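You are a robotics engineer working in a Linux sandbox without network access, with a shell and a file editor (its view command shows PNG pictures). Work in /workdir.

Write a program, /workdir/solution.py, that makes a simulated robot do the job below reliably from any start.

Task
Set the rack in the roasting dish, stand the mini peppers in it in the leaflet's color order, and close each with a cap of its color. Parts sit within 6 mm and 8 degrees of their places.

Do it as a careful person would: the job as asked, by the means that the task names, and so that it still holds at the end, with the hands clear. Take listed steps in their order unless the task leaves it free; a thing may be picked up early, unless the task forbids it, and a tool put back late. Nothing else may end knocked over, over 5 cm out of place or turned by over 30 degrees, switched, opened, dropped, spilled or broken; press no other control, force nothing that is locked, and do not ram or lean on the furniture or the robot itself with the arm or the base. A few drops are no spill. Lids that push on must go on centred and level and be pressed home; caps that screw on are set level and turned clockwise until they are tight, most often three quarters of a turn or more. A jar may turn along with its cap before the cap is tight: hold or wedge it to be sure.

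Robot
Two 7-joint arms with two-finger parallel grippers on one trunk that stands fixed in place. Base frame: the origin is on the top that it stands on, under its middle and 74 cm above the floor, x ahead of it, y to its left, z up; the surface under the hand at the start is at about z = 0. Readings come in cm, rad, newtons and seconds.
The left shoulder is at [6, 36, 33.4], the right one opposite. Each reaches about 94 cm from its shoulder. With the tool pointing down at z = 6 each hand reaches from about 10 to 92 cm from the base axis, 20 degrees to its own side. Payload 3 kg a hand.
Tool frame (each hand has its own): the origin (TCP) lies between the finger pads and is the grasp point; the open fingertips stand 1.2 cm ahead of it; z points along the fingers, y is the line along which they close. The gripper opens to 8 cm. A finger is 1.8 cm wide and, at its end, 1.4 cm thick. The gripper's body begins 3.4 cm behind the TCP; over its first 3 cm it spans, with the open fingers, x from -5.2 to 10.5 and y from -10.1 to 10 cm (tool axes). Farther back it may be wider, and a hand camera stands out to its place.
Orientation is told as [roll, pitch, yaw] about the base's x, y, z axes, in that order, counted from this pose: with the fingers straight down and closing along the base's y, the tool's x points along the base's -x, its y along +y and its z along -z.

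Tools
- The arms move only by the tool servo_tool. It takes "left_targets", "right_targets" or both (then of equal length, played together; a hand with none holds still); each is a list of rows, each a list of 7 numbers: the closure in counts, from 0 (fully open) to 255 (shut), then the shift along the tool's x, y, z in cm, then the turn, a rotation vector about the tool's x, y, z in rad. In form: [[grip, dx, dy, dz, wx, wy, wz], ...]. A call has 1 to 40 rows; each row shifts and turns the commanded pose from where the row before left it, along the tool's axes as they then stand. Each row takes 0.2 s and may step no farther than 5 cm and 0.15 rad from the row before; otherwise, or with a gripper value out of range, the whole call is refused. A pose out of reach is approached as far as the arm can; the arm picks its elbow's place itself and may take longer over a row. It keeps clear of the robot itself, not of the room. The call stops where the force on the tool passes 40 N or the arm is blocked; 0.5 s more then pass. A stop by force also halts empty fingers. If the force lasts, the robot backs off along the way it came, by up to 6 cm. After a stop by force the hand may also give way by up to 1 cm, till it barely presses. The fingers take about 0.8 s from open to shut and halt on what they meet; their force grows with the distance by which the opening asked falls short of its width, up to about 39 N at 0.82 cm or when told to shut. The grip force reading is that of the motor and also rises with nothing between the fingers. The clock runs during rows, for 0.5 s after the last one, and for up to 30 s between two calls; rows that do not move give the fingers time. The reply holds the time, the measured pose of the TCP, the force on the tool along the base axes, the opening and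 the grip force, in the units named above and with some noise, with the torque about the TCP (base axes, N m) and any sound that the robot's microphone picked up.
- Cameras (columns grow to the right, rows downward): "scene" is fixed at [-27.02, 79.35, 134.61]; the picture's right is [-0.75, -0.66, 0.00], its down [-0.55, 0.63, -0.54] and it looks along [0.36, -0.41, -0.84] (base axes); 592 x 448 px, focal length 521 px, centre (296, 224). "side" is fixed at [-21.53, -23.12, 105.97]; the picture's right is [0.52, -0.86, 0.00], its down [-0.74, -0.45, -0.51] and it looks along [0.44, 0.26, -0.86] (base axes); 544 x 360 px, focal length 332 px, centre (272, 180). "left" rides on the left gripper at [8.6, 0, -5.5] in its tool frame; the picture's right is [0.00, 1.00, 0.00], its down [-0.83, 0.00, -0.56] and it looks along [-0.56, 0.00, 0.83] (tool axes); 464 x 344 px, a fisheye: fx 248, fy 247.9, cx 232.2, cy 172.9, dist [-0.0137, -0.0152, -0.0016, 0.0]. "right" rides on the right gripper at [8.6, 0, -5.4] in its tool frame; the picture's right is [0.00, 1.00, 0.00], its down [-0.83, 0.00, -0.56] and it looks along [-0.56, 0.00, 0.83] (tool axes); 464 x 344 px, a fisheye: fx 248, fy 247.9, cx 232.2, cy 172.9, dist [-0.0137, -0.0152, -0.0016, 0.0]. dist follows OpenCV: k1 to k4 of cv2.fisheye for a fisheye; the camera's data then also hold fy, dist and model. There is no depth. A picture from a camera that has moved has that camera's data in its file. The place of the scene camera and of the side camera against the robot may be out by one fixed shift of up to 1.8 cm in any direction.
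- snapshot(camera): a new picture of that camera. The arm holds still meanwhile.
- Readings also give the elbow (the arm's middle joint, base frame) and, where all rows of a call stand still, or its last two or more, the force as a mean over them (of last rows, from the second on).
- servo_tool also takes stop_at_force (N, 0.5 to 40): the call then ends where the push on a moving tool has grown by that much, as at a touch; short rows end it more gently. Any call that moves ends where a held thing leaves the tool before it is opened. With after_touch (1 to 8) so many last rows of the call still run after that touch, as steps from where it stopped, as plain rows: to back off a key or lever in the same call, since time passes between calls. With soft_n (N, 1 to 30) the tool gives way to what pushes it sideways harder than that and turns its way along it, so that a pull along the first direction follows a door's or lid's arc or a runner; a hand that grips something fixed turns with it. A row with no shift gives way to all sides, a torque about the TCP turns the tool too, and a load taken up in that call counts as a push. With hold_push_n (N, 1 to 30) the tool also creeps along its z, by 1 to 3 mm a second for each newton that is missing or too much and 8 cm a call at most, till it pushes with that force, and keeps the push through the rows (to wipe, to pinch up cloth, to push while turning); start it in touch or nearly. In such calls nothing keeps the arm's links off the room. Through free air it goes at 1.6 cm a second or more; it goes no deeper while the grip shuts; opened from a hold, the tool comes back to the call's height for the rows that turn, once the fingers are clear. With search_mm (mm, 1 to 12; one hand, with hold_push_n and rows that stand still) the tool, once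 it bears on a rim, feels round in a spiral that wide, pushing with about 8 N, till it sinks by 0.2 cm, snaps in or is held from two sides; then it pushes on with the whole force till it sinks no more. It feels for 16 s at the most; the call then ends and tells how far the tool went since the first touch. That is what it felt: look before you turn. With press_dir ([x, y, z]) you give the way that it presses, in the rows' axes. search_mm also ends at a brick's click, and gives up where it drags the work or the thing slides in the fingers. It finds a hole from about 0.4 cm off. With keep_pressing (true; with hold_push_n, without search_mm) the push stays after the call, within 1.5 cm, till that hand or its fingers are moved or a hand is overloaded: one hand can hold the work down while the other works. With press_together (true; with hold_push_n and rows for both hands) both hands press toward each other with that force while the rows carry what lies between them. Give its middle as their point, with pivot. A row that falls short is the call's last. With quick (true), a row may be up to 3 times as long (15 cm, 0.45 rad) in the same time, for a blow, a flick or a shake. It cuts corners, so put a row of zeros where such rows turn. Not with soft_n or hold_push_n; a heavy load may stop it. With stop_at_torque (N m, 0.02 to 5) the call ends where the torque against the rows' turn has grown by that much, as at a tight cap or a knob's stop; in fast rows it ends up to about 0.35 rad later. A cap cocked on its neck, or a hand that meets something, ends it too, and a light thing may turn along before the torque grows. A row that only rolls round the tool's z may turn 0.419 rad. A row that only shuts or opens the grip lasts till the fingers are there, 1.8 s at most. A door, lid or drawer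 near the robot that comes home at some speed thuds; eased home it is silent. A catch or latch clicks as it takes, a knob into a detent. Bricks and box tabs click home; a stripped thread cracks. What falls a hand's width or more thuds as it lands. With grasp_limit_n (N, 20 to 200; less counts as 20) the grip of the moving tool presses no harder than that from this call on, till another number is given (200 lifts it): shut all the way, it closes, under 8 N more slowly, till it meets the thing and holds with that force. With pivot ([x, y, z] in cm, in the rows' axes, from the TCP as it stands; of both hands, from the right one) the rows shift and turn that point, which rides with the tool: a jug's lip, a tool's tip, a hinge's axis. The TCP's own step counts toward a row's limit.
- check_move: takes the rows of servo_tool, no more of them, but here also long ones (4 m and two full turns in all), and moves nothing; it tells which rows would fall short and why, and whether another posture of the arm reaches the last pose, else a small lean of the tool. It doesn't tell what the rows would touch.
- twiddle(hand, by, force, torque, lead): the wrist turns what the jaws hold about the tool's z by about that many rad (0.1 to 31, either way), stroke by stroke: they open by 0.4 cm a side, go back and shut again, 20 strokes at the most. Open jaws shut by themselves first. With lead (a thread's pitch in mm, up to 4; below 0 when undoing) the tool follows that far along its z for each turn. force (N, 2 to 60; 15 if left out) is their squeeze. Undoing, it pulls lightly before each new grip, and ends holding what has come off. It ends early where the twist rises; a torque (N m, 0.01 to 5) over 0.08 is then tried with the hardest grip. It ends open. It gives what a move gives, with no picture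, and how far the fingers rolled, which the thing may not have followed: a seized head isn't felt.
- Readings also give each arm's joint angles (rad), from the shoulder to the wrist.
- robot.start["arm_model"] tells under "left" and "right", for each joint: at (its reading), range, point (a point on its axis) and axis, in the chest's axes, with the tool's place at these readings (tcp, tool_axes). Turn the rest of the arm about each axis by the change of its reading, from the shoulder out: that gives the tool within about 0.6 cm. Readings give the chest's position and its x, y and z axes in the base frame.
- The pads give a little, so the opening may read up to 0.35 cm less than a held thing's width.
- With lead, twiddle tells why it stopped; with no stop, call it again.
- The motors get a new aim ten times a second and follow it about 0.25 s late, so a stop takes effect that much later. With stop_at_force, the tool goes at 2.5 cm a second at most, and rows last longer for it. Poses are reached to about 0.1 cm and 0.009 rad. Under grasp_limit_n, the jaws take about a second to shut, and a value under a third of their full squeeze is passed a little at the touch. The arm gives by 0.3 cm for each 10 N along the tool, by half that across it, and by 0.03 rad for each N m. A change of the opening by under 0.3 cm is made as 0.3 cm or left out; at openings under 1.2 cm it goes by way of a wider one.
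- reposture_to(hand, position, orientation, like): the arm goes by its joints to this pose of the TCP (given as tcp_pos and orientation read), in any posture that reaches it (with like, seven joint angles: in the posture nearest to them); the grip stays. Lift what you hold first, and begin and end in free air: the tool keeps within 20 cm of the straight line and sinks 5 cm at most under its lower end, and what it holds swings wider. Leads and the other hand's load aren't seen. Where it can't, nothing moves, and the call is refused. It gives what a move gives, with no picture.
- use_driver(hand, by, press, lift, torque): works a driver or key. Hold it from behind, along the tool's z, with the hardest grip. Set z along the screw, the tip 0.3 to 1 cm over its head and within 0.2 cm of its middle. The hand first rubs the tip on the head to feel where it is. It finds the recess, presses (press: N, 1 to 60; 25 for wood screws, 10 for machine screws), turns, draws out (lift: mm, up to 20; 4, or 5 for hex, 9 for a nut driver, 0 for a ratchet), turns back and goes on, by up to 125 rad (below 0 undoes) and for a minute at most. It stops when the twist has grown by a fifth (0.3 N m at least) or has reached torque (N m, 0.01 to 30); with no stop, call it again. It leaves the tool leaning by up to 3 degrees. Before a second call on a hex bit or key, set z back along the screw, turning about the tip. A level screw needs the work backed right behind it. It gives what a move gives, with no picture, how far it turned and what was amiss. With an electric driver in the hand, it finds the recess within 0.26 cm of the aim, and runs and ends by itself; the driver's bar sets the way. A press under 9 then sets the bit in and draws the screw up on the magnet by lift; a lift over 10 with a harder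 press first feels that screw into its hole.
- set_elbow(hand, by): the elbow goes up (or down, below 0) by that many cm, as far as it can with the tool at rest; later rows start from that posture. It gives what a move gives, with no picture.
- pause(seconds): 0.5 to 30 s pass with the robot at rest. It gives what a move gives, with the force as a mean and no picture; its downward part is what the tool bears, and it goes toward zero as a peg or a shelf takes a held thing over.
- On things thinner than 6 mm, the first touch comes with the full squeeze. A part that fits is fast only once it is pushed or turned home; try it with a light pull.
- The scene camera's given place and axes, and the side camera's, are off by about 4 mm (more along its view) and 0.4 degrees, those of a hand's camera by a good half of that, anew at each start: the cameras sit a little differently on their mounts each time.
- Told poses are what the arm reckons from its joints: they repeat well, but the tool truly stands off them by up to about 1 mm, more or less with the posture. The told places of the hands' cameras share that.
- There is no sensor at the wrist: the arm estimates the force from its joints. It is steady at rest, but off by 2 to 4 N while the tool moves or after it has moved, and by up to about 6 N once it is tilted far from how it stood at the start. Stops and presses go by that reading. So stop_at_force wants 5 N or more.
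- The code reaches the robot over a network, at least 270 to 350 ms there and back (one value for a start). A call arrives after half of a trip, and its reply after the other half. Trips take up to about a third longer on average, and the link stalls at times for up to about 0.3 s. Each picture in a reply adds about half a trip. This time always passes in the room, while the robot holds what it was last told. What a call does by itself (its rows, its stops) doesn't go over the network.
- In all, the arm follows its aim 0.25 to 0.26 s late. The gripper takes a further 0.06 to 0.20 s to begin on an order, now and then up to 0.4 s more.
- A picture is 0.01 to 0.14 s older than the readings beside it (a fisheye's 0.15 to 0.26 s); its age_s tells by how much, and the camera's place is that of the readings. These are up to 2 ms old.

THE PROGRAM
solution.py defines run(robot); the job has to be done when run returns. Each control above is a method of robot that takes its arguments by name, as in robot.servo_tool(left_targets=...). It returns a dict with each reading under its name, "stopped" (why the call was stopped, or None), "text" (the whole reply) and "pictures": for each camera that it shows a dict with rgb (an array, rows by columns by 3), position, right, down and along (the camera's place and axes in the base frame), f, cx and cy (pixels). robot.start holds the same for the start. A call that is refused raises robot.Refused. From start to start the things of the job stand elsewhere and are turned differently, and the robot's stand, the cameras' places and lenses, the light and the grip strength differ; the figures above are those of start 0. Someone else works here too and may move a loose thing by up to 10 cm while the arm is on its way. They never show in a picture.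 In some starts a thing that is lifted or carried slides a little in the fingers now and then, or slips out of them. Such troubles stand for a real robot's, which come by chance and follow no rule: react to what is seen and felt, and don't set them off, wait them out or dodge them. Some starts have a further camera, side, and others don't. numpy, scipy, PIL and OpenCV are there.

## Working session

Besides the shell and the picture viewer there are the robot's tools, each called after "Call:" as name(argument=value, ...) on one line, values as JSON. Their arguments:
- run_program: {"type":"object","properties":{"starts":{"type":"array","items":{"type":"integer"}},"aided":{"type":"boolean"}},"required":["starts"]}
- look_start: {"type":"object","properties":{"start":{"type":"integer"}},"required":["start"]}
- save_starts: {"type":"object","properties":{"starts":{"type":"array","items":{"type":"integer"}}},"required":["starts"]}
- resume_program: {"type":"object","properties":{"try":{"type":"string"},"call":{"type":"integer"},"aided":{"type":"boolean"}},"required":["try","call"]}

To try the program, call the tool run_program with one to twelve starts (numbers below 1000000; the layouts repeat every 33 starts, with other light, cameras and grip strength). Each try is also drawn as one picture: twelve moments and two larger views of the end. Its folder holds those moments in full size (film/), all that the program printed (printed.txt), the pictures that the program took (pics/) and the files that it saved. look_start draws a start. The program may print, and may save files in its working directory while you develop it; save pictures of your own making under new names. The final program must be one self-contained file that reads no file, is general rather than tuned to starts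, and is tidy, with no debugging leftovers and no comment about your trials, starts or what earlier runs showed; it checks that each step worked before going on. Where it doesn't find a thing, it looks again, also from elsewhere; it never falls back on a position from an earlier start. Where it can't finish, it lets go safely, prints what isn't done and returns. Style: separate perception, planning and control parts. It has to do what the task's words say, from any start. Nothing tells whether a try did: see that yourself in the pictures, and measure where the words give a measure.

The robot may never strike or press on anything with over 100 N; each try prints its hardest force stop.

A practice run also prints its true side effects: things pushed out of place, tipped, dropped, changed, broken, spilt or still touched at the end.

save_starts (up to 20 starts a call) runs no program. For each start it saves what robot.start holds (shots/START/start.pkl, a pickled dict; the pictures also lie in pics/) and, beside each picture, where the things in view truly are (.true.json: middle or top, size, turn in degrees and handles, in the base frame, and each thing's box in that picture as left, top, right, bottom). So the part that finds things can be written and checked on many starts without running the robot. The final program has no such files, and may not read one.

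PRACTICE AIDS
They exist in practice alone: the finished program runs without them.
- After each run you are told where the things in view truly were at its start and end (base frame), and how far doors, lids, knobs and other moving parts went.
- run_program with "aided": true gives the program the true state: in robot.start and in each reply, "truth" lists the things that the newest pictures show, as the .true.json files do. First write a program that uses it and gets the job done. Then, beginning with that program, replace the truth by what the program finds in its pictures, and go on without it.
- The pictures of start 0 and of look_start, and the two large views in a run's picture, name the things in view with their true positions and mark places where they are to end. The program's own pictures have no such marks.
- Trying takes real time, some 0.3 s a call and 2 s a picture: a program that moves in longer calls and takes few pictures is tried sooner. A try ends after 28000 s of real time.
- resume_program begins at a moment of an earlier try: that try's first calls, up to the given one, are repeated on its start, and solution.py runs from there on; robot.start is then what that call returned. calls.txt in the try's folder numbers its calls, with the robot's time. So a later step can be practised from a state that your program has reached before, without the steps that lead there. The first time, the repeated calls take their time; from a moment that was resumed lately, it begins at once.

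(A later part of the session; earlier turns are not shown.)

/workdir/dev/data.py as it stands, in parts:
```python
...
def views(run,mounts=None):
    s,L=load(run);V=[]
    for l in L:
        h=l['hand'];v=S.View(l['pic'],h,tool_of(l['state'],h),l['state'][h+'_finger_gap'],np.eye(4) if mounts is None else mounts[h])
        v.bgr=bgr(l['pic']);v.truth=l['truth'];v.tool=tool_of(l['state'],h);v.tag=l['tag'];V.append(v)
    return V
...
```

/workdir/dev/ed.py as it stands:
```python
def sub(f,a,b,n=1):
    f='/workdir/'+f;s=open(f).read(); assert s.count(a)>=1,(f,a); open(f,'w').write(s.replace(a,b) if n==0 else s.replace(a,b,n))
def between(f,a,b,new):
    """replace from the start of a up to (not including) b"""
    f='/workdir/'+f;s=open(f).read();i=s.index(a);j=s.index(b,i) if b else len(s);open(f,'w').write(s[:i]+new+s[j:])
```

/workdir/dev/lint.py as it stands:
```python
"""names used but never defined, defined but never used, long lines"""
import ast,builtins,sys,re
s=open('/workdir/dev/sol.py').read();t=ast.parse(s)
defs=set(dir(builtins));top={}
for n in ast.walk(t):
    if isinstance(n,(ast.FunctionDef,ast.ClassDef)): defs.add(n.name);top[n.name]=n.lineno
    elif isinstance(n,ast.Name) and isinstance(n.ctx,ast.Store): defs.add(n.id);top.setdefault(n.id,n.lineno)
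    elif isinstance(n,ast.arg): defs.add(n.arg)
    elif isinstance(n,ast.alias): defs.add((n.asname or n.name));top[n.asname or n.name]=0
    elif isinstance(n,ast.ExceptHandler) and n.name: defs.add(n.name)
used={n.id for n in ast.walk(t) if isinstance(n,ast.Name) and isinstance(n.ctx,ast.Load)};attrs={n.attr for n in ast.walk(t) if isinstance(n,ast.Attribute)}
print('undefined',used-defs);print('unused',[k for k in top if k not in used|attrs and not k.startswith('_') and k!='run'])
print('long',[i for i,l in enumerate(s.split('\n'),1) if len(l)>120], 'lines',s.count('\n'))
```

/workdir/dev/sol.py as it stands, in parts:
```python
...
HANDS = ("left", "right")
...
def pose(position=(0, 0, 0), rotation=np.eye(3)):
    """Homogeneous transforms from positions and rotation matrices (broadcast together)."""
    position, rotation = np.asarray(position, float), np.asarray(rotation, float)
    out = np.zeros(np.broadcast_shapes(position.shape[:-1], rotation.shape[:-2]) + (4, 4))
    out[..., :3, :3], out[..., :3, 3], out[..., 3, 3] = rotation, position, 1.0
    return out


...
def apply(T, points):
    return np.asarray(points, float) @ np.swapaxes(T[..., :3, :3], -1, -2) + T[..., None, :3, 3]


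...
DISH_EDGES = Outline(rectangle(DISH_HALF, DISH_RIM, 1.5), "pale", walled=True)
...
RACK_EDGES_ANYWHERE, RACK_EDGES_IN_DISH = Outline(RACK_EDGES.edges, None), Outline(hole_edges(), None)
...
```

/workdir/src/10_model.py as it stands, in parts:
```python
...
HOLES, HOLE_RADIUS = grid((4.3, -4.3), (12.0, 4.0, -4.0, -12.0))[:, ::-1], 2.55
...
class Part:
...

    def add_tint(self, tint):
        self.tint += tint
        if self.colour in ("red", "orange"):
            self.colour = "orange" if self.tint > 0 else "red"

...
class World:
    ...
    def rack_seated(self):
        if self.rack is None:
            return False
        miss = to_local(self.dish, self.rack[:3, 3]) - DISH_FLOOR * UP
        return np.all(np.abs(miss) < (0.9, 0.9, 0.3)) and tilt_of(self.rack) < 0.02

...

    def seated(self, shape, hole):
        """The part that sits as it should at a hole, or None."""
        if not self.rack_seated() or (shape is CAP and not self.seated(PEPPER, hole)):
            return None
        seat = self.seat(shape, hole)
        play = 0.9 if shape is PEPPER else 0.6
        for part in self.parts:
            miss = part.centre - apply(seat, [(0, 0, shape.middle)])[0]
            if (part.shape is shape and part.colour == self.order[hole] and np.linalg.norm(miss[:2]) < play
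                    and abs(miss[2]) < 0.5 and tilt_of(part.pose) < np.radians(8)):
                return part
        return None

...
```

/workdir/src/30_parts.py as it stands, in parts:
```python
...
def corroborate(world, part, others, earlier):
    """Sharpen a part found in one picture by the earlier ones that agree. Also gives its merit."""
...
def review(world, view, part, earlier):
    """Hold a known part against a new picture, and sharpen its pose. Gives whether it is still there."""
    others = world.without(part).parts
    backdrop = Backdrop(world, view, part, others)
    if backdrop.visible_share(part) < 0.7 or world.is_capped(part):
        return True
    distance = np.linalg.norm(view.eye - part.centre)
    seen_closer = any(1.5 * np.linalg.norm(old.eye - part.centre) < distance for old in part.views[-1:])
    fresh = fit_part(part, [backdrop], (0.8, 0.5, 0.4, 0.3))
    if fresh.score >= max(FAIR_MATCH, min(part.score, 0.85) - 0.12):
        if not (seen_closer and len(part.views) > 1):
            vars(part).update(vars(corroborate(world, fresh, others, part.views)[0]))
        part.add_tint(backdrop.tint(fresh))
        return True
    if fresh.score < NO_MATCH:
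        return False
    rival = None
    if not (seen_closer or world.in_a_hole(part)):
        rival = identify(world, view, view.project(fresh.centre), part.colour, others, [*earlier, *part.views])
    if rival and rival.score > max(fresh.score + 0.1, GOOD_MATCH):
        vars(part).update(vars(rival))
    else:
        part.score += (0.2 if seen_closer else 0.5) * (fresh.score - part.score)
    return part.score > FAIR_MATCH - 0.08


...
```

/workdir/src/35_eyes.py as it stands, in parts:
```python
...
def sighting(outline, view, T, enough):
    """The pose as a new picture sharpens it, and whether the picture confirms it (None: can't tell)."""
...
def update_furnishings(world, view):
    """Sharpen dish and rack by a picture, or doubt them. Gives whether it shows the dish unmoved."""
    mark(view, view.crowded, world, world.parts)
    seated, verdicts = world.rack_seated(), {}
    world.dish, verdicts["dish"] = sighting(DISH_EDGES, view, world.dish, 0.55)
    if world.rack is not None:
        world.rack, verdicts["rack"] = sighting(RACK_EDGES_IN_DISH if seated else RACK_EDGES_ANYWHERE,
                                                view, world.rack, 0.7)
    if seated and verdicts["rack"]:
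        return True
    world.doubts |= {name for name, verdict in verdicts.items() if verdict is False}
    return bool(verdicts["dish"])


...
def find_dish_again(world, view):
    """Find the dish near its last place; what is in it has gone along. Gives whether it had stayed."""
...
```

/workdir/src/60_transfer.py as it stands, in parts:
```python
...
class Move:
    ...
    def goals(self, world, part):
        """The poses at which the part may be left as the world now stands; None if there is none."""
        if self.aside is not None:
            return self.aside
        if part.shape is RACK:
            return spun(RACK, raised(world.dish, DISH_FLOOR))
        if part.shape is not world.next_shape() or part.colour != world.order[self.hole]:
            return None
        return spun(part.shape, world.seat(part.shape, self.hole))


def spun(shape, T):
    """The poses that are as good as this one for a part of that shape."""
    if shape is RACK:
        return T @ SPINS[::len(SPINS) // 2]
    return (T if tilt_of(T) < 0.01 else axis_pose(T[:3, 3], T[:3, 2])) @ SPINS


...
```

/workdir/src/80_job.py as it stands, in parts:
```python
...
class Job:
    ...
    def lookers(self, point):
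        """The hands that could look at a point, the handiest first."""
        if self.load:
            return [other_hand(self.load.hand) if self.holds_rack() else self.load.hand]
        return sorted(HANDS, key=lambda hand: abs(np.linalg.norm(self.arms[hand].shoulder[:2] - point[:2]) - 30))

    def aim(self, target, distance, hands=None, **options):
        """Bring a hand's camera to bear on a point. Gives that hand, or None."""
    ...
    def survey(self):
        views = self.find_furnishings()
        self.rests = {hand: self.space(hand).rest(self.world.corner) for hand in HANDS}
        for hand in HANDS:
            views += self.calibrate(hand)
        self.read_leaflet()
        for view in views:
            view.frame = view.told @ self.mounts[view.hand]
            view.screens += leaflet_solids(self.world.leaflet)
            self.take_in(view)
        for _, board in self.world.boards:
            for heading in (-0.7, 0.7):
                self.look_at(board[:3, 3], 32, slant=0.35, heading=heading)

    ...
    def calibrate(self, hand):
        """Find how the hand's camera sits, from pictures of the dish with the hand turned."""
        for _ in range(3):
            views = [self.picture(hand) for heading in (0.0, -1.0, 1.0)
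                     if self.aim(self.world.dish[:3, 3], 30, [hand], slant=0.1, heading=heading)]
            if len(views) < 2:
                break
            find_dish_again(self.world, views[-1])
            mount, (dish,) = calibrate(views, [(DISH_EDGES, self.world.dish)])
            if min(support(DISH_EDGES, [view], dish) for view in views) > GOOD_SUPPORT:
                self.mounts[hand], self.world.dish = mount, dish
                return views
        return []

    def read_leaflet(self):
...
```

```bash
cd /workdir && export OMP_NUM_THREADS=1; cat > /tmp/p4.py <<'E'
import sys;sys.path.insert(0,'/workdir/dev')
from ed import *
sub('src/10_model.py','''    def seated(self, shape, hole):''','''    def aim(self, shape, hole):
        """A seat, shifted within its play so that the offsets of rack, pepper and cap don't add up."""
        seat = self.seat(shape, hole)
        shifts = apply(self.dish, np.c_[HOLES, np.zeros(len(HOLES))]) - seat[:3, 3] * (1, 1, 0)
        shift = 0.5 * min(shifts, key=np.linalg.norm)
        return pose(shift * min(1.0, 0.15 / (np.linalg.norm(shift) + 1e-9))) @ seat

    def seated(self, shape, hole):''')
sub('src/60_transfer.py','return spun(part.shape, world.seat(part.shape, self.hole))','return spun(part.shape, world.aim(part.shape, self.hole))')
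between('src/35_eyes.py','''    seated, verdicts = world.rack_seated(), {}''','''    if seated and verdicts''','''    seated, verdicts = world.rack_seated(), {}
    if world.rack is not None:
        rack, verdicts["rack"] = sighting(RACK_EDGES_IN_DISH if seated else RACK_EDGES_ANYWHERE, view, world.rack, 0.7)
        if seated:
            world.dish = rack @ np.linalg.inv(world.rack) @ world.dish
        world.rack = rack
    world.dish, verdicts["dish"] = sighting(DISH_EDGES, view, world.dish, 0.55)
''')
sub('src/80_job.py','''        for hand in HANDS:
            views += self.calibrate(hand)
        self.read_leaflet()
''','''        self.read_leaflet()
        for hand in self.lookers(self.world.rack[:3, 3])[::-1]:
            views += self.calibrate(hand)
''')
sub('src/80_job.py','for heading in (0.0, -1.0, 1.0)\n','for heading in (-1.4, 0.0, 1.4)\n')
sub('src/80_job.py','find_dish_again(self.world, views[-1])','find_dish_again(self.world, views[1])')
sub('src/10_model.py','''    def add_tint(self, tint):''','''    def become(self, other):
        vars(self).update(vars(other))

    def add_tint(self, tint):''')
sub('src/30_parts.py','vars(part).update(vars(corroborate(world, fresh, others, part.views)[0]))','part.become(corroborate(world, fresh, others, part.views)[0])')
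sub('src/30_parts.py','vars(part).update(vars(rival))','part.become(rival)')
E
python3 /tmp/p4.py; python3 dev/build.py logwrap && python3 dev/lint.py
```

```text
undefined set()
unused []
long [731, 824, 1024, 1545, 1921] lines 2276
```

Call:
run_program(starts=[4,6,17,28], aided=true)

```text
start 4: the program ran to its end; ended at 305 s after 179 calls; force stops 0; side effects: none; picture: runs/014_start4/film.png
truly, at the start (base frame, cm): cream roasting dish middle [32.9, 24.8, 1.7], turned -88.0 degrees; steel pepper rack middle [28.0, 65.3, 2.5], turned -90.0 degrees; red mini pepper middle [21.1, -4.4, 3.8], turned -24.0 degrees; red pepper cap middle [53.7, 60.2, 2.9], turned 129.0 degrees; yellow mini pepper middle [32.7, 1.6, 3.1], turned 157.0 degrees; yellow pepper cap middle [44.0, 51.9, 2.9], turned -50.0 degrees; green mini pepper middle [29.1, -41.2, 2.3], turned 15.0 degrees; green pepper cap middle [43.1, 75.1, 2.9], turned -153.0 degrees; orange mini pepper middle [22.3, -22.6, 3.8], turned -177.0 degrees; orange pepper cap middle [52.9, 69.1, 2.9], turned 154.0 degrees; orange mini pepper middle [33.3, -13.5, 3.8], turned 10.0 degrees; orange pepper cap middle [53.4, 49.6, 2.9], turned -85.0 degrees; green mini pepper middle [14.9, -16.3, 2.8], turned -166.0 degrees; green pepper cap middle [44.0, 59.6, 2.9], turned 110.0 degrees; yellow mini pepper middle [20.0, -40.3, 2.3], turned 179.0 degrees; yellow pepper cap middle [57.6, 79.4, 2.3], turned -166.0 degrees
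truly, at the end (base frame, cm): cream roasting dish middle [32.9, 24.8, 1.7], turned -88.0 degrees; steel pepper rack middle [32.8, 24.8, 2.9], turned -88.0 degrees; red mini pepper middle [21.1, -4.4, 3.8], turned -24.0 degrees; red pepper cap middle [53.7, 60.2, 2.9], turned 129.0 degrees; yellow mini pepper middle [32.7, 1.6, 3.1], turned 157.0 degrees; yellow pepper cap middle [44.0, 51.9, 2.9], turned -50.0 degrees; green mini pepper middle [29.1, -41.2, 2.3], turned 15.0 degrees; green pepper cap middle [43.1, 75.1, 2.9], turned -153.0 degrees; orange mini pepper middle [28.1, 36.5, 3.2], turned 158.0 degrees; orange pepper cap middle [52.9, 69.1, 2.9], turned 154.0 degrees; orange mini pepper middle [33.3, -13.5, 3.8], turned 10.0 degrees; orange pepper cap middle [53.4, 49.6, 2.9], turned -85.0 degrees; green mini pepper middle [28.4, 28.7, 3.2], turned 168.0 degrees; green pepper cap middle [44.0, 59.6, 2.9], turned 110.0 degrees; yellow mini pepper middle [20.0, -40.3, 2.3], turned 179.0 degrees; yellow pepper cap middle [57.6, 79.4, 2.3], turned -166.0 degrees
#89 Trying again: no steady way to take the yellow pepper was found.
#97 Trying again: no steady way to take the yellow pepper was found.
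#105 Trying again: no steady way to take the yellow pepper was found.
#113 Trying again: no steady way to take the yellow pepper was found.
#121 Trying again: no steady way to take the yellow pepper was found.
#129 Trying again: no steady way to take the yellow pepper was found.
#137 Trying again: no steady way to take the yellow pepper was found.
#145 Trying again: no steady way to take the yellow pepper was found.
#153 Trying again: no steady way to take the yellow pepper was found.
#161 Trying again: no steady way to take the yellow pepper was found.
#169 Trying again: no steady way to take the yellow pepper was found.
#177 Trying again: no steady way to take the yellow pepper was found.
#179 Not done: a orange pepper is not in its place; a green pepper is not in its place; a yellow pepper is not in its place; a red pepper is not in its place; a red pepper is not in its place; a yellow pepper is not in its place; a orange cap is not in its place; a green cap is not in its place; a yellow cap is not in its place; a red cap is not in its place; a red cap is not in its place; a yellow cap is not in its place; a green cap is not in its place; a orange cap is not in its place.
cpu 57 pics 73 t 304.4

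start 6: the program ran to its end; ended at 778 s after 379 calls; force stops 0; side effects: none; picture: runs/014_start6/film.png
truly, at the start (base frame, cm): cream roasting dish middle [31.6, 18.9, 1.7], turned -90.0 degrees; steel pepper rack middle [27.2, 58.8, 2.5], turned -90.0 degrees; red mini pepper middle [15.9, -16.0, 2.8], turned -167.0 degrees; red pepper cap middle [52.6, 56.1, 2.9], turned -87.0 degrees; yellow mini pepper middle [44.1, -17.2, 2.3], turned -93.0 degrees; yellow pepper cap middle [45.1, 47.9, 2.9], turned -47.0 degrees; green mini pepper middle [28.3, -45.7, 2.3], turned -17.0 degrees; green pepper cap middle [42.9, 77.0, 2.4], turned -162.0 degrees; orange mini pepper middle [25.2, -20.6, 3.8], turned -164.0 degrees; orange pepper cap middle [52.2, 63.8, 2.9], turned 33.0 degrees; orange mini pepper middle [44.8, -36.6, 2.3], turned -95.0 degrees; orange pepper cap middle [53.0, 48.3, 2.9], turned 73.0 degrees; green mini pepper middle [15.9, -24.1, 2.8], turned 7.0 degrees; green pepper cap middle [44.7, 55.7, 2.9], turned 113.0 degrees; yellow mini pepper middle [21.1, -38.1, 3.8], turned 46.0 degrees; yellow pepper cap middle [55.3, 75.9, 2.9], turned 76.0 degrees
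truly, at the end (base frame, cm): cream roasting dish middle [31.6, 18.9, 1.7], turned -90.0 degrees; steel pepper rack middle [31.6, 18.8, 2.9], turned -90.0 degrees; red mini pepper middle [35.9, 30.9, 3.2], turned -178.0 degrees; red pepper cap middle [27.5, 7.0, 7.3], turned 133.0 degrees; yellow mini pepper middle [35.8, 23.0, 3.2], turned -86.0 degrees; yellow pepper cap middle [27.5, 14.8, 7.3], turned -117.0 degrees; green mini pepper middle [35.9, 14.6, 3.2], turned 76.0 degrees; green pepper cap middle [36.0, 14.6, 7.3], turned -133.0 degrees; orange mini pepper middle [36.1, 6.7, 3.2], turned -130.0 degrees; orange pepper cap middle [27.5, 30.9, 7.3], turned 42.0 degrees; orange mini pepper middle [27.4, 31.0, 3.2], turned 24.0 degrees; orange pepper cap middle [36.0, 6.9, 7.3], turned 87.0 degrees; green mini pepper middle [27.4, 23.0, 3.2], turned -73.0 degrees; green pepper cap middle [27.4, 22.9, 7.3], turned 148.0 degrees; yellow mini pepper middle [27.5, 14.6, 3.2], turned 45.0 degrees; yellow pepper cap middle [36.0, 22.9, 7.3], turned -55.0 degrees
#167 Trying again: the green pepper can't be taken as it lies.
#176 Trying again: the fingers closed to 4.6 cm on the green pepper.
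#210 Trying again: the green pepper could not be set down there.
#379 The job is done.
cpu 68 pics 89 t 777.4

start 17: the program ran to its end; ended at 472 s after 235 calls; force stops 0; side effects: none; picture: runs/014_start17/film.png
truly, at the start (base frame, cm): cream roasting dish middle [26.3, 19.6, 1.7], turned -94.0 degrees; steel pepper rack middle [23.0, 60.3, 2.5], turned -93.0 degrees; red mini pepper middle [66.6, -25.8, 2.3], turned 155.0 degrees; red pepper cap middle [46.9, 54.6, 2.9], turned -90.0 degrees; yellow mini pepper middle [32.4, -12.6, 3.8], turned -84.0 degrees; yellow pepper cap middle [39.0, 46.9, 2.9], turned -50.0 degrees; green mini pepper middle [31.4, -39.4, 3.8], turned 56.0 degrees; green pepper cap middle [38.5, 76.4, 2.1], turned -148.0 degrees; orange mini pepper middle [29.2, -16.6, 3.3], turned -102.0 degrees; orange pepper cap middle [46.9, 62.4, 2.9], turned 30.0 degrees; orange mini pepper middle [33.2, -21.1, 3.8], turned -44.0 degrees; orange pepper cap middle [52.8, 46.8, 2.1], turned 109.0 degrees; green mini pepper middle [18.8, -10.1, 3.8], turned 49.0 degrees; green pepper cap middle [39.0, 54.6, 2.9], turned 110.0 degrees; yellow mini pepper middle [19.6, -36.1, 3.8], turned 52.0 degrees; yellow pepper cap middle [48.3, 76.0, 2.4], turned -131.0 degrees
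truly, at the end (base frame, cm): cream roasting dish middle [26.3, 19.6, 1.7], turned -94.0 degrees; steel pepper rack middle [26.3, 19.5, 2.9], turned -94.0 degrees; red mini pepper middle [66.6, -25.8, 2.3], turned 155.0 degrees; red pepper cap middle [46.9, 54.6, 2.9], turned -90.0 degrees; yellow mini pepper middle [21.8, 15.9, 3.2], turned 13.0 degrees; yellow pepper cap middle [39.0, 46.9, 2.9], turned -50.0 degrees; green mini pepper middle [22.2, 24.0, 3.2], turned 9.0 degrees; green pepper cap middle [38.5, 76.4, 2.1], turned -148.0 degrees; orange mini pepper middle [29.8, 7.4, 3.2], turned -153.0 degrees; orange pepper cap middle [46.9, 62.4, 2.9], turned 30.0 degrees; orange mini pepper middle [22.9, 31.9, 3.2], turned -65.0 degrees; orange pepper cap middle [52.8, 46.8, 2.1], turned 109.0 degrees; green mini pepper middle [30.2, 15.3, 3.2], turned 107.0 degrees; green pepper cap middle [39.0, 54.6, 2.9], turned 110.0 degrees; yellow mini pepper middle [30.7, 23.5, 3.2], turned 0.0 degrees; yellow pepper cap middle [48.3, 76.0, 2.4], turned -131.0 degrees
#110 Trying again: the yellow pepper slipped out of the fingers.
#123 Trying again: the yellow pepper slipped out of the fingers.
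#211 Trying again: the orange pepper could not be set down there.
#234 Trying again: no pepper can be brought to its place.
#234 Trying again: no pepper can be brought to its place.
#234 Trying again: no pepper can be brought to its place.
#234 Trying again: no pepper can be brought to its place.
#234 Trying again: no pepper can be brought to its place.
#234 Trying again: no pepper can be brought to its place.
#234 Trying again: no pepper can be brought to its place.
#234 Trying again: no pepper can be brought to its place.
#234 Trying again: no pepper can be brought to its place.
#234 Trying again: no pepper can be brought to its place.
#234 Trying again: no pepper can be brought to its place.
#234 Trying again: no pepper can be brought to its place.
#235 Not done: a red pepper is not in its place; a orange cap is not in its place; a green cap is not in its place; a yellow cap is not in its place; a red cap is not in its place; a red cap is not in its place; a yellow cap is not in its place; a green cap is not in its place; a orange cap is not in its place.
cpu 48 pics 64 t 471.4

start 28: the program ran to its end; ended at 580 s after 284 calls; force stops 0; side effects: none; picture: runs/014_start28/film.png
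truly, at the start (base frame, cm): cream roasting dish middle [25.5, 23.0, 1.7], turned -90.0 degrees; steel pepper rack middle [22.4, 64.0, 2.5], turned -95.0 degrees; red mini pepper middle [19.7, -13.5, 3.8], turned -90.0 degrees; red pepper cap middle [47.7, 58.5, 2.9], turned -175.0 degrees; yellow mini pepper middle [38.8, -3.2, 2.3], turned -102.0 degrees; yellow pepper cap middle [41.0, 50.8, 2.9], turned 162.0 degrees; green mini pepper middle [30.4, -31.7, 3.8], turned 37.0 degrees; green pepper cap middle [38.2, 81.1, 2.3], turned 64.0 degrees; orange mini pepper middle [11.0, -10.1, 2.8], turned 98.0 degrees; orange pepper cap middle [47.0, 67.4, 2.9], turned 30.0 degrees; orange mini pepper middle [28.3, -13.5, 3.8], turned 10.0 degrees; orange pepper cap middle [52.6, 50.6, 2.3], turned 97.0 degrees; green mini pepper middle [19.7, -5.5, 3.8], turned 35.0 degrees; green pepper cap middle [39.0, 59.6, 2.9], turned 110.0 degrees; yellow mini pepper middle [19.3, -26.2, 3.8], turned 146.0 degrees; yellow pepper cap middle [48.0, 77.6, 2.9], turned -8.0 degrees
truly, at the end (base frame, cm): cream roasting dish middle [25.5, 23.0, 1.7], turned -90.0 degrees; steel pepper rack middle [25.5, 23.0, 2.9], turned 90.0 degrees; red mini pepper middle [29.9, 35.1, 3.2], turned -91.0 degrees; red pepper cap middle [47.7, 58.5, 2.9], turned -175.0 degrees; yellow mini pepper middle [29.7, 27.1, 3.2], turned 65.0 degrees; yellow pepper cap middle [41.0, 50.8, 2.9], turned 162.0 degrees; green mini pepper middle [21.1, 27.2, 3.2], turned 30.0 degrees; green pepper cap middle [38.2, 81.1, 2.3], turned 64.0 degrees; orange mini pepper middle [29.6, 11.3, 3.2], turned 80.0 degrees; orange pepper cap middle [47.0, 67.4, 2.9], turned 30.0 degrees; orange mini pepper middle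 [21.1, 35.1, 3.2], turned -1.0 degrees; orange pepper cap middle [52.6, 50.6, 2.3], turned 97.0 degrees; green mini pepper middle [29.6, 19.2, 3.2], turned 29.0 degrees; green pepper cap middle [39.0, 59.6, 2.9], turned 110.0 degrees; yellow mini pepper middle [21.0, 19.1, 3.2], turned 92.0 degrees; yellow pepper cap middle [48.0, 77.6, 2.9], turned -8.0 degrees
#42 Trying again: the fingers closed to 0.0 cm on the steel rack.
#50 Trying again: the fingers closed to 0.0 cm on the steel rack.
#58 Trying again: the fingers closed to 0.0 cm on the steel rack.
#66 Trying again: the fingers closed to 0.0 cm on the steel rack.
#74 Trying again: the fingers closed to 0.0 cm on the steel rack.
#82 Trying again: the fingers closed to 0.0 cm on the steel rack.
#92 Trying again: the fingers closed to 0.0 cm on the steel rack.
#100 Trying again: the fingers closed to 0.0 cm on the steel rack.
#139 Trying again: no steady way to take the orange pepper was found.
#240 Trying again: the yellow pepper can't be taken as it lies.
#282 Trying again: the fingers closed to 4.9 cm on the red pepper.
#282 Trying again: no pepper can be brought to its place.
#282 Trying again: no pepper can be brought to its place.
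#282 Trying again: no pepper can be brought to its place.
#282 Trying again: no pepper can be brought to its place.
#282 Trying again: no pepper can be brought to its place.
#282 Trying again: no pepper can be brought to its place.
#282 Trying again: no pepper can be brought to its place.
#282 Trying again: no pepper can be brought to its place.
#282 Trying again: no pepper can be brought to its place.
#282 Trying again: no pepper can be brought to its place.
#282 Trying again: no pepper can be brought to its place.
#284 Not done: a red pepper is not in its place; a orange cap is not in its place; a green cap is not in its place; a yellow cap is not in its place; a red cap is not in its place; a red cap is not in its place; a yellow cap is not in its place; a green cap is not in its place; a orange cap is not in its place.
cpu 72 pics 71 t 579.4
```

```bash
cd /workdir && export OMP_NUM_THREADS=1; cat > dev/tr.sh <<'E'
#!/bin/bash
# tr.sh RUN from to [width]
awk -F'[# ]' -v a=$2 -v b=$3 '/^#/{on=($2>=a && $2<=b)} on' /workdir/runs/$1/trace.txt | sed -E 's/ dish\[[^]]*\]//; s/ rack\[[^]]*\]//; s/ t[0-9]+ c[0-9]+ +/ /; s/, /,/g; s/take_in -> //' | cut -c1-${4:-190}
E
chmod +x dev/tr.sh; python3 dev/judge.py runs/014_*; dev/tr.sh 014_start4 78 98; echo; dev/tr.sh 014_start28 30 58
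```

```text
014_start17 rack [0.1  0.01] 0.1 | n 7 7 pepper/rack 0.17/0.35 /dish 0.10/0.28 | cap/pepper - /rack 28.08/47.90 /dish 27.99/47.81 z [2.1, 2.4, 2.9, 3.2] tilt 30 dish err [-0.05  0.1 ]
014_start28 rack [0. 0.] -179.8 | n 7 7 pepper/rack 0.23/0.37 /dish 0.23/0.36 | cap/pepper - /rack 29.55/46.85 /dish 29.54/46.86 z [2.3, 2.9, 3.2] tilt 29 dish err [-0.15  0.15]
014_start4 rack [-0.  -0.1] -0.0 | n 7 7 pepper/rack 18.75/53.89 /dish 18.79/53.89 | cap/pepper - /rack 28.79/47.32 /dish 28.73/47.27 z [2.3, 2.9, 3.1, 3.2, 3.8] tilt 85 dish err [0.18 0.18]
014_start6 rack [0.1 0. ] 0.4 | n 7 7 pepper/rack 0.22/0.29 /dish 0.19/0.41 | cap/pepper 0.17/0.22 /rack 0.21/0.29 /dish 0.21/0.31 z [3.2, 7.3] tilt 0 dish err [-0.02  0.07]
#78 servo left [28.79,28.53,5.28] gap 6.1 F [0.8,-1.8,-0.3]   
#79 servo left [28.79,28.51,14.36] gap 6.1 F [-0.1,-2.2,-0.1]   
#80 pic24 9P 8C
#80 next_move -> yellow pepper hole 5 cost 1.9
#81 repos left [32.69,2.3,13.51] gap 6.1 F [-1.3,-0.5,-2.1]  dq[-0.2,0.0,0.2,-0.0,-0.0,0.0,0.0] 
#82 servo left [32.67,2.32,13.47] gap 7.29 F [-1.7,-0.1,-1.2]   
#83 pic25 9P 8C
#84 repos left [32.66,2.38,13.6] gap 7.29 F [0.6,-1.5,-0.5]  dq[-0.3,0.0,0.3,0.0,-0.0,-0.0,0.0] 
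#85 pic26 9P 8C
#86 repos left [32.66,2.38,13.58] gap 7.29 F [0.5,-1.3,-0.5]  dq[-0.3,0.0,0.3,0.0,-0.0,-0.0,-0.0] 
#87 pic27 9P 8C
#88 repos left [32.66,2.38,13.58] gap 7.29 F [0.6,-1.3,-0.6]  dq[-0.3,0.0,0.3,0.0,-0.0,-0.0,0.0] 
#89 pic28 9P 8C
#89 PRINT Trying again: no steady way to take the yellow pepper was found.
#89 next_move -> yellow pepper hole 5 cost 1.7
#90 repos left [32.66,2.38,13.58] gap 7.29 F [0.4,-1.4,-0.5]  dq[-0.3,0.0,0.3,0.0,-0.0,-0.0,-0.0] 
#91 pic29 9P 8C
#92 repos left [32.67,2.35,13.51] gap 7.29 F [-0.8,-1.0,0.5]  dq[-0.3,0.0,0.3,-0.0,-0.0,0.0,0.0] 
#93 pic30 9P 8C
#94 repos left [32.67,2.35,13.51] gap 7.29 F [-0.3,-0.7,-0.1]  dq[-0.3,0.0,0.3,-0.0,-0.0,0.0,0.0] 
#95 pic31 9P 8C
#96 repos left [32.67,2.35,13.5] gap 7.29 F [-0.2,-0.2,-0.4]  dq[-0.4,0.0,0.4,-0.0,-0.0,-0.0,0.0] 
#97 pic32 9P 8C
#97 PRINT Trying again: no steady way to take the yellow pepper was found.
#97 next_move -> yellow pepper hole 5 cost 1.7
#98 repos left [32.67,2.37,13.49] gap 7.29 F [-0.8,-0.3,-0.3]  dq[-0.3,0.0,0.3,0.0,-0.0,-0.0,0.0] 

#30 repos left [40.58,64.98,23.72] gap 7.99 F [0.1,-0.9,1.8]   
#31 pic12 8P 8C
#32 repos left [40.57,61.17,23.74] gap 7.99 F [-0.4,-0.5,1.3]   
#33 pic13 8P 8C
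#33 survey -> ['orange','green','yellow','red','red','yellow','green','orange']
   yellow pepper c[19.34,-25.98,4.08] tilt3 s0.99 v2
   red pepper c[20.74,-39.97,2.54] tilt84 s0.99 v3
   red pepper c[19.79,-13.37,3.94] tilt2 s0.98 v3
   green pepper c[19.77,-5.31,3.84] tilt3 s0.93 v3
   green pepper c[30.35,-31.69,4.01] tilt2 s0.99 v3
   yellow pepper c[38.8,-3.17,2.45] tilt85 s0.96 v3
   orange pepper c[28.35,-13.41,3.91] tilt1 s0.95 v3
   orange pepper c[11.26,-10.06,2.94] tilt3 s0.97 v3
   yellow cap c[40.98,50.94,2.34] tilt3 s0.99 v3
   green cap c[39.09,59.62,2.16] tilt1 s1.00 v3
   yellow cap c[47.79,77.51,2.45] tilt6 s0.95 v3
   red cap c[37.85,72.25,2.15] tilt3 s0.97 v3
   orange cap c[46.96,67.45,2.16] tilt1 s0.99 v3
   green cap c[38.25,80.6,1.64] tilt26 s1.00 v3
   red cap c[47.72,58.57,2.12] tilt1 s0.88 v3
   orange cap c[52.19,50.76,1.63] tilt28 s0.94 v2
#33 next_move -> steel rack hole None cost 2.1
#34 repos left [22.72,64.03,13.37] gap 7.99 F [-1.0,-2.3,2.2]   
#35 servo left [22.68,64.02,13.34] gap 4.1 F [-0.8,-1.5,1.6]   
#36 pic14 9P 8C
#36 take steel rack c[22.5,64.08,2.4] tilt0 s0.00 v0 UNPROVEN | left tcp[22.7,64.0,4.3] z[-0.47,0.17,-0.87] cost0.8 | left tcp[25.7,23.0,4.7] z[-0.48,0.13,-0.87] cost1.1
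#37 servo left [22.7,63.96,10.34] gap 4.1 F [-1.2,-0.2,1.6]   
#38 servo left [22.69,64.01,4.35] gap 4.1 F [-0.7,-1.2,2.9] {'stop_at_force': 8.0}  
#39 servo left [22.69,64.0,4.36] gap 0.0 F [-0.4,-0.8,2.9] {'grasp_limit_n': 40}  
#40 servo left [22.69,64.0,4.35] gap 4.14 F [-0.5,-0.8,3.0]   
#41 servo left [22.64,64.0,13.32] gap 4.14 F [-1.3,-0.8,0.0]   
#42 pic15 9P 8C
#42 PRINT Trying again: the fingers closed to 0.0 cm on the steel rack.
#42 next_move -> steel rack hole None cost 2.3
#43 repos left [22.09,63.95,13.39] gap 4.14 F [-0.1,-2.4,-2.6]   
#44 pic16 9P 8C
#44 take steel rack c[22.16,63.73,2.4] tilt0 s0.00 v0 UNPROVEN | left tcp[22.0,63.9,4.3] z[0.32,-0.38,-0.87] cost0.8 | left tcp[25.6,22.9,4.7] z[-0.35,0.35,-0.87] cost1.2
#45 servo left [22.05,63.83,10.27] gap 4.14 F [0.1,-1.6,0.8]   
#46 servo left [22.06,63.95,4.39] gap 4.14 F [0.2,-1.0,-1.5] {'stop_at_force': 8.0}  
#47 servo left [22.05,63.95,4.39] gap 0.0 F [0.4,-1.1,-1.6] {'grasp_limit_n': 40}  
#48 servo left [22.05,63.94,4.39] gap 4.1 F [0.4,-0.9,-1.5]   
#49 servo left [22.0,63.88,13.39] gap 4.1 F [0.1,-1.1,-2.6]   
#50 pic17 9P 8C
#50 PRINT Trying again: the fingers closed to 0.0 cm on the steel rack.
#50 next_move -> steel rack hole None cost 2.4
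#51 repos left [22.16,63.97,13.34] gap 4.1 F [0.0,-2.1,-1.0]   
#52 pic18 9P 8C
#52 take steel rack c[22.18,63.75,2.4] tilt0 s0.00 v0 UNPROVEN | left tcp[22.1,63.9,4.3] z[0.09,-0.49,-0.87] cost0.6 | left tcp[25.6,22.9,4.7] z[-0.13,0.48,-0.87] cost1.8
#53 servo left [22.13,63.9,10.33] gap 4.1 F [-0.6,-1.5,-0.7]   
#54 servo left [22.11,63.96,4.41] gap 4.1 F [0.0,-2.1,-1.5] {'stop_at_force': 8.0}  
#55 servo left [22.09,63.96,4.41] gap 0.0 F [-0.8,-1.9,-0.9] {'grasp_limit_n': 40}  
#56 servo left [22.1,63.96,4.4] gap 4.18 F [-0.5,-2.3,-0.7]   
#57 servo left [22.13,63.95,13.45] gap 4.18 F [-0.9,-1.2,-2.1]   
#58 pic19 9P 8C
#58 PRINT Trying again: the fingers closed to 0.0 cm on the steel rack.
#58 next_move -> steel rack hole None cost 2.5
```

```bash
cd /workdir && export OMP_NUM_THREADS=1; python3 dev/ov.py 014_start28 3 1.0 2 14 15 17 30 31; dev/tr.sh 014_start28 92 125 | grep -v '^#[0-9]* servo.*]   $'; grep -o 'dish\[[^]]*\] rack\[[^]]*\]' runs/014_start28/trace.txt | sed -n '9,22p'
```

```text
#92 pic27 9P 8C
#92 PRINT Trying again: the fingers closed to 0.0 cm on the steel rack.
#92 next_move -> steel rack hole None cost 3.3
#93 repos left [22.2,63.59,13.31] gap 4.19 F [-0.8,0.6,3.1]   
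#94 pic28 9P 8C
#94 take steel rack c[22.15,63.76,2.4] tilt0 s0.00 v0 UNPROVEN | left tcp[22.2,63.6,4.3] z[-0.09,0.49,-0.87] cost1.6 | left tcp[25.6,22.9,4.7] z[-0.13,0.48,-0.87] cost1.7
#96 servo left [22.2,63.58,4.3] gap 4.19 F [-0.6,2.0,2.5] {'stop_at_force': 8.0}  
#97 servo left [22.2,63.58,4.3] gap 0.0 F [-0.7,1.9,2.6] {'grasp_limit_n': 40}  
#100 pic29 9P 8C
#100 PRINT Trying again: the fingers closed to 0.0 cm on the steel rack.
#100 next_move -> steel rack hole None cost 4.2
#101 repos left [22.76,69.22,15.89] gap 4.18 F [0.5,-2.4,0.6]   
#102 repos left [22.24,63.99,13.33] gap 4.18 F [-0.6,-2.7,-2.9]   
#103 clear_up {'rack'}pic30 9P 8C
#104 repos left [22.33,63.78,25.85] gap 4.18 F [0.7,-2.3,-1.0]   
#106 repos left [13.77,64.56,25.82] gap 4.18 F [-0.2,-1.5,-0.7]   
#107 pic32 10P 8C
#108 repos left [13.59,64.69,13.36] gap 4.18 F [-0.4,-2.2,-1.5]   
#109 pic33 10P 8C
#109 take steel rack c[13.57,64.49,2.4] tilt0 s0.00 v0 UNPROVEN | left tcp[13.4,64.6,4.3] z[0.32,-0.38,-0.87] cost0.9 | left tcp[25.6,22.9,4.7] z[-0.35,0.35,-0.87] cost1.2
#111 servo left [13.39,64.67,4.4] gap 4.18 F [0.4,-2.6,0.4] {'stop_at_force': 8.0}  
#112 servo left [13.39,64.66,4.4] gap 1.75 F [0.0,-2.4,1.2] {'grasp_limit_n': 40}  
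#114 pic34 10P 8C LOAD steel rack c[13.54,64.47,11.39] tilt0 s0.86 v0 UNPROVEN intool[-1.98,-0.04,3.99]
#114 plan_place -> left tcp[25.7,22.9,4.8] z[-0.35,0.35,-0.87] cost1.3
#115 repos left [35.11,41.61,45.35] gap 1.75 F [-0.3,-0.3,-2.9]   
#116 repos left [25.77,22.92,13.83] gap 1.75 F [-0.1,0.9,1.1]   
#117 pic35 10P 8C LOAD steel rack c[25.59,23.21,11.8] tilt0 s0.87 v0 UNPROVEN intool[-1.91,0.09,4.01]
#118 repos right [34.6,-4.28,17.69] gap 7.99 F [0.7,-1.9,0.5]   
#119 repos right [32.95,5.18,17.21] gap 7.99 F [-0.2,-1.6,-0.5]   
#120 pic36 10P 8C LOAD steel rack c[25.59,23.21,11.81] tilt0 s0.87 v0 UNPROVEN intool[-1.91,0.09,4.01]
#120 plan_place -> left tcp[25.7,22.8,4.8] z[-0.35,0.35,-0.87] cost0.7
#122 servo left [25.73,22.75,4.82] gap 1.75 F [-1.1,-1.5,0.0] {'stop_at_force': 8.0}  STOP stopped in row 18 (left hand): the force on the tool changed by as much as was asked; the commanded
#122 release steel rack c[25.56,23.04,2.79] tilt0 s0.87 v0 UNPROVEN
#125 pic37 10P 8C
#125 next_move -> orange pepper hole 0 cost 6.7
dish[25.5, 23.07, -89.95] rack[22.36, 63.62, 0.0, -94.93]
dish[25.5, 23.07, -89.95] rack[22.36, 63.62, 0.0, -94.93]
dish[25.5, 23.07, -89.95] rack[22.36, 63.62, 0.0, -94.93]
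dish[25.5, 23.07, -89.95] rack[22.55, 63.99, -0.0, -94.86]
dish[25.5, 23.07, -89.95] rack[22.5, 64.04, 0.0, -94.67]
dish[25.5, 23.07, -89.95] rack[22.5, 64.08, -0.0, -94.74]
dish[25.5, 23.07, -89.95] rack[22.21, 63.77, -0.0, -94.56]
dish[25.5, 23.07, -89.95] rack[22.16, 63.73, -0.0, -94.91]
dish[25.5, 23.07, -89.95] rack[22.17, 63.72, -0.0, -94.99]
dish[25.5, 23.07, -89.95] rack[22.18, 63.75, -0.0, -94.77]
dish[25.5, 23.07, -89.95] rack[22.19, 63.77, -0.0, -94.88]
dish[25.5, 23.07, -89.95] rack[22.2, 63.79, -0.0, -94.59]
dish[25.5, 23.07, -89.95] rack[22.18, 63.78, -0.0, -94.61]
dish[25.5, 23.07, -89.95] rack[22.26, 63.74, -0.0, -94.7]
```

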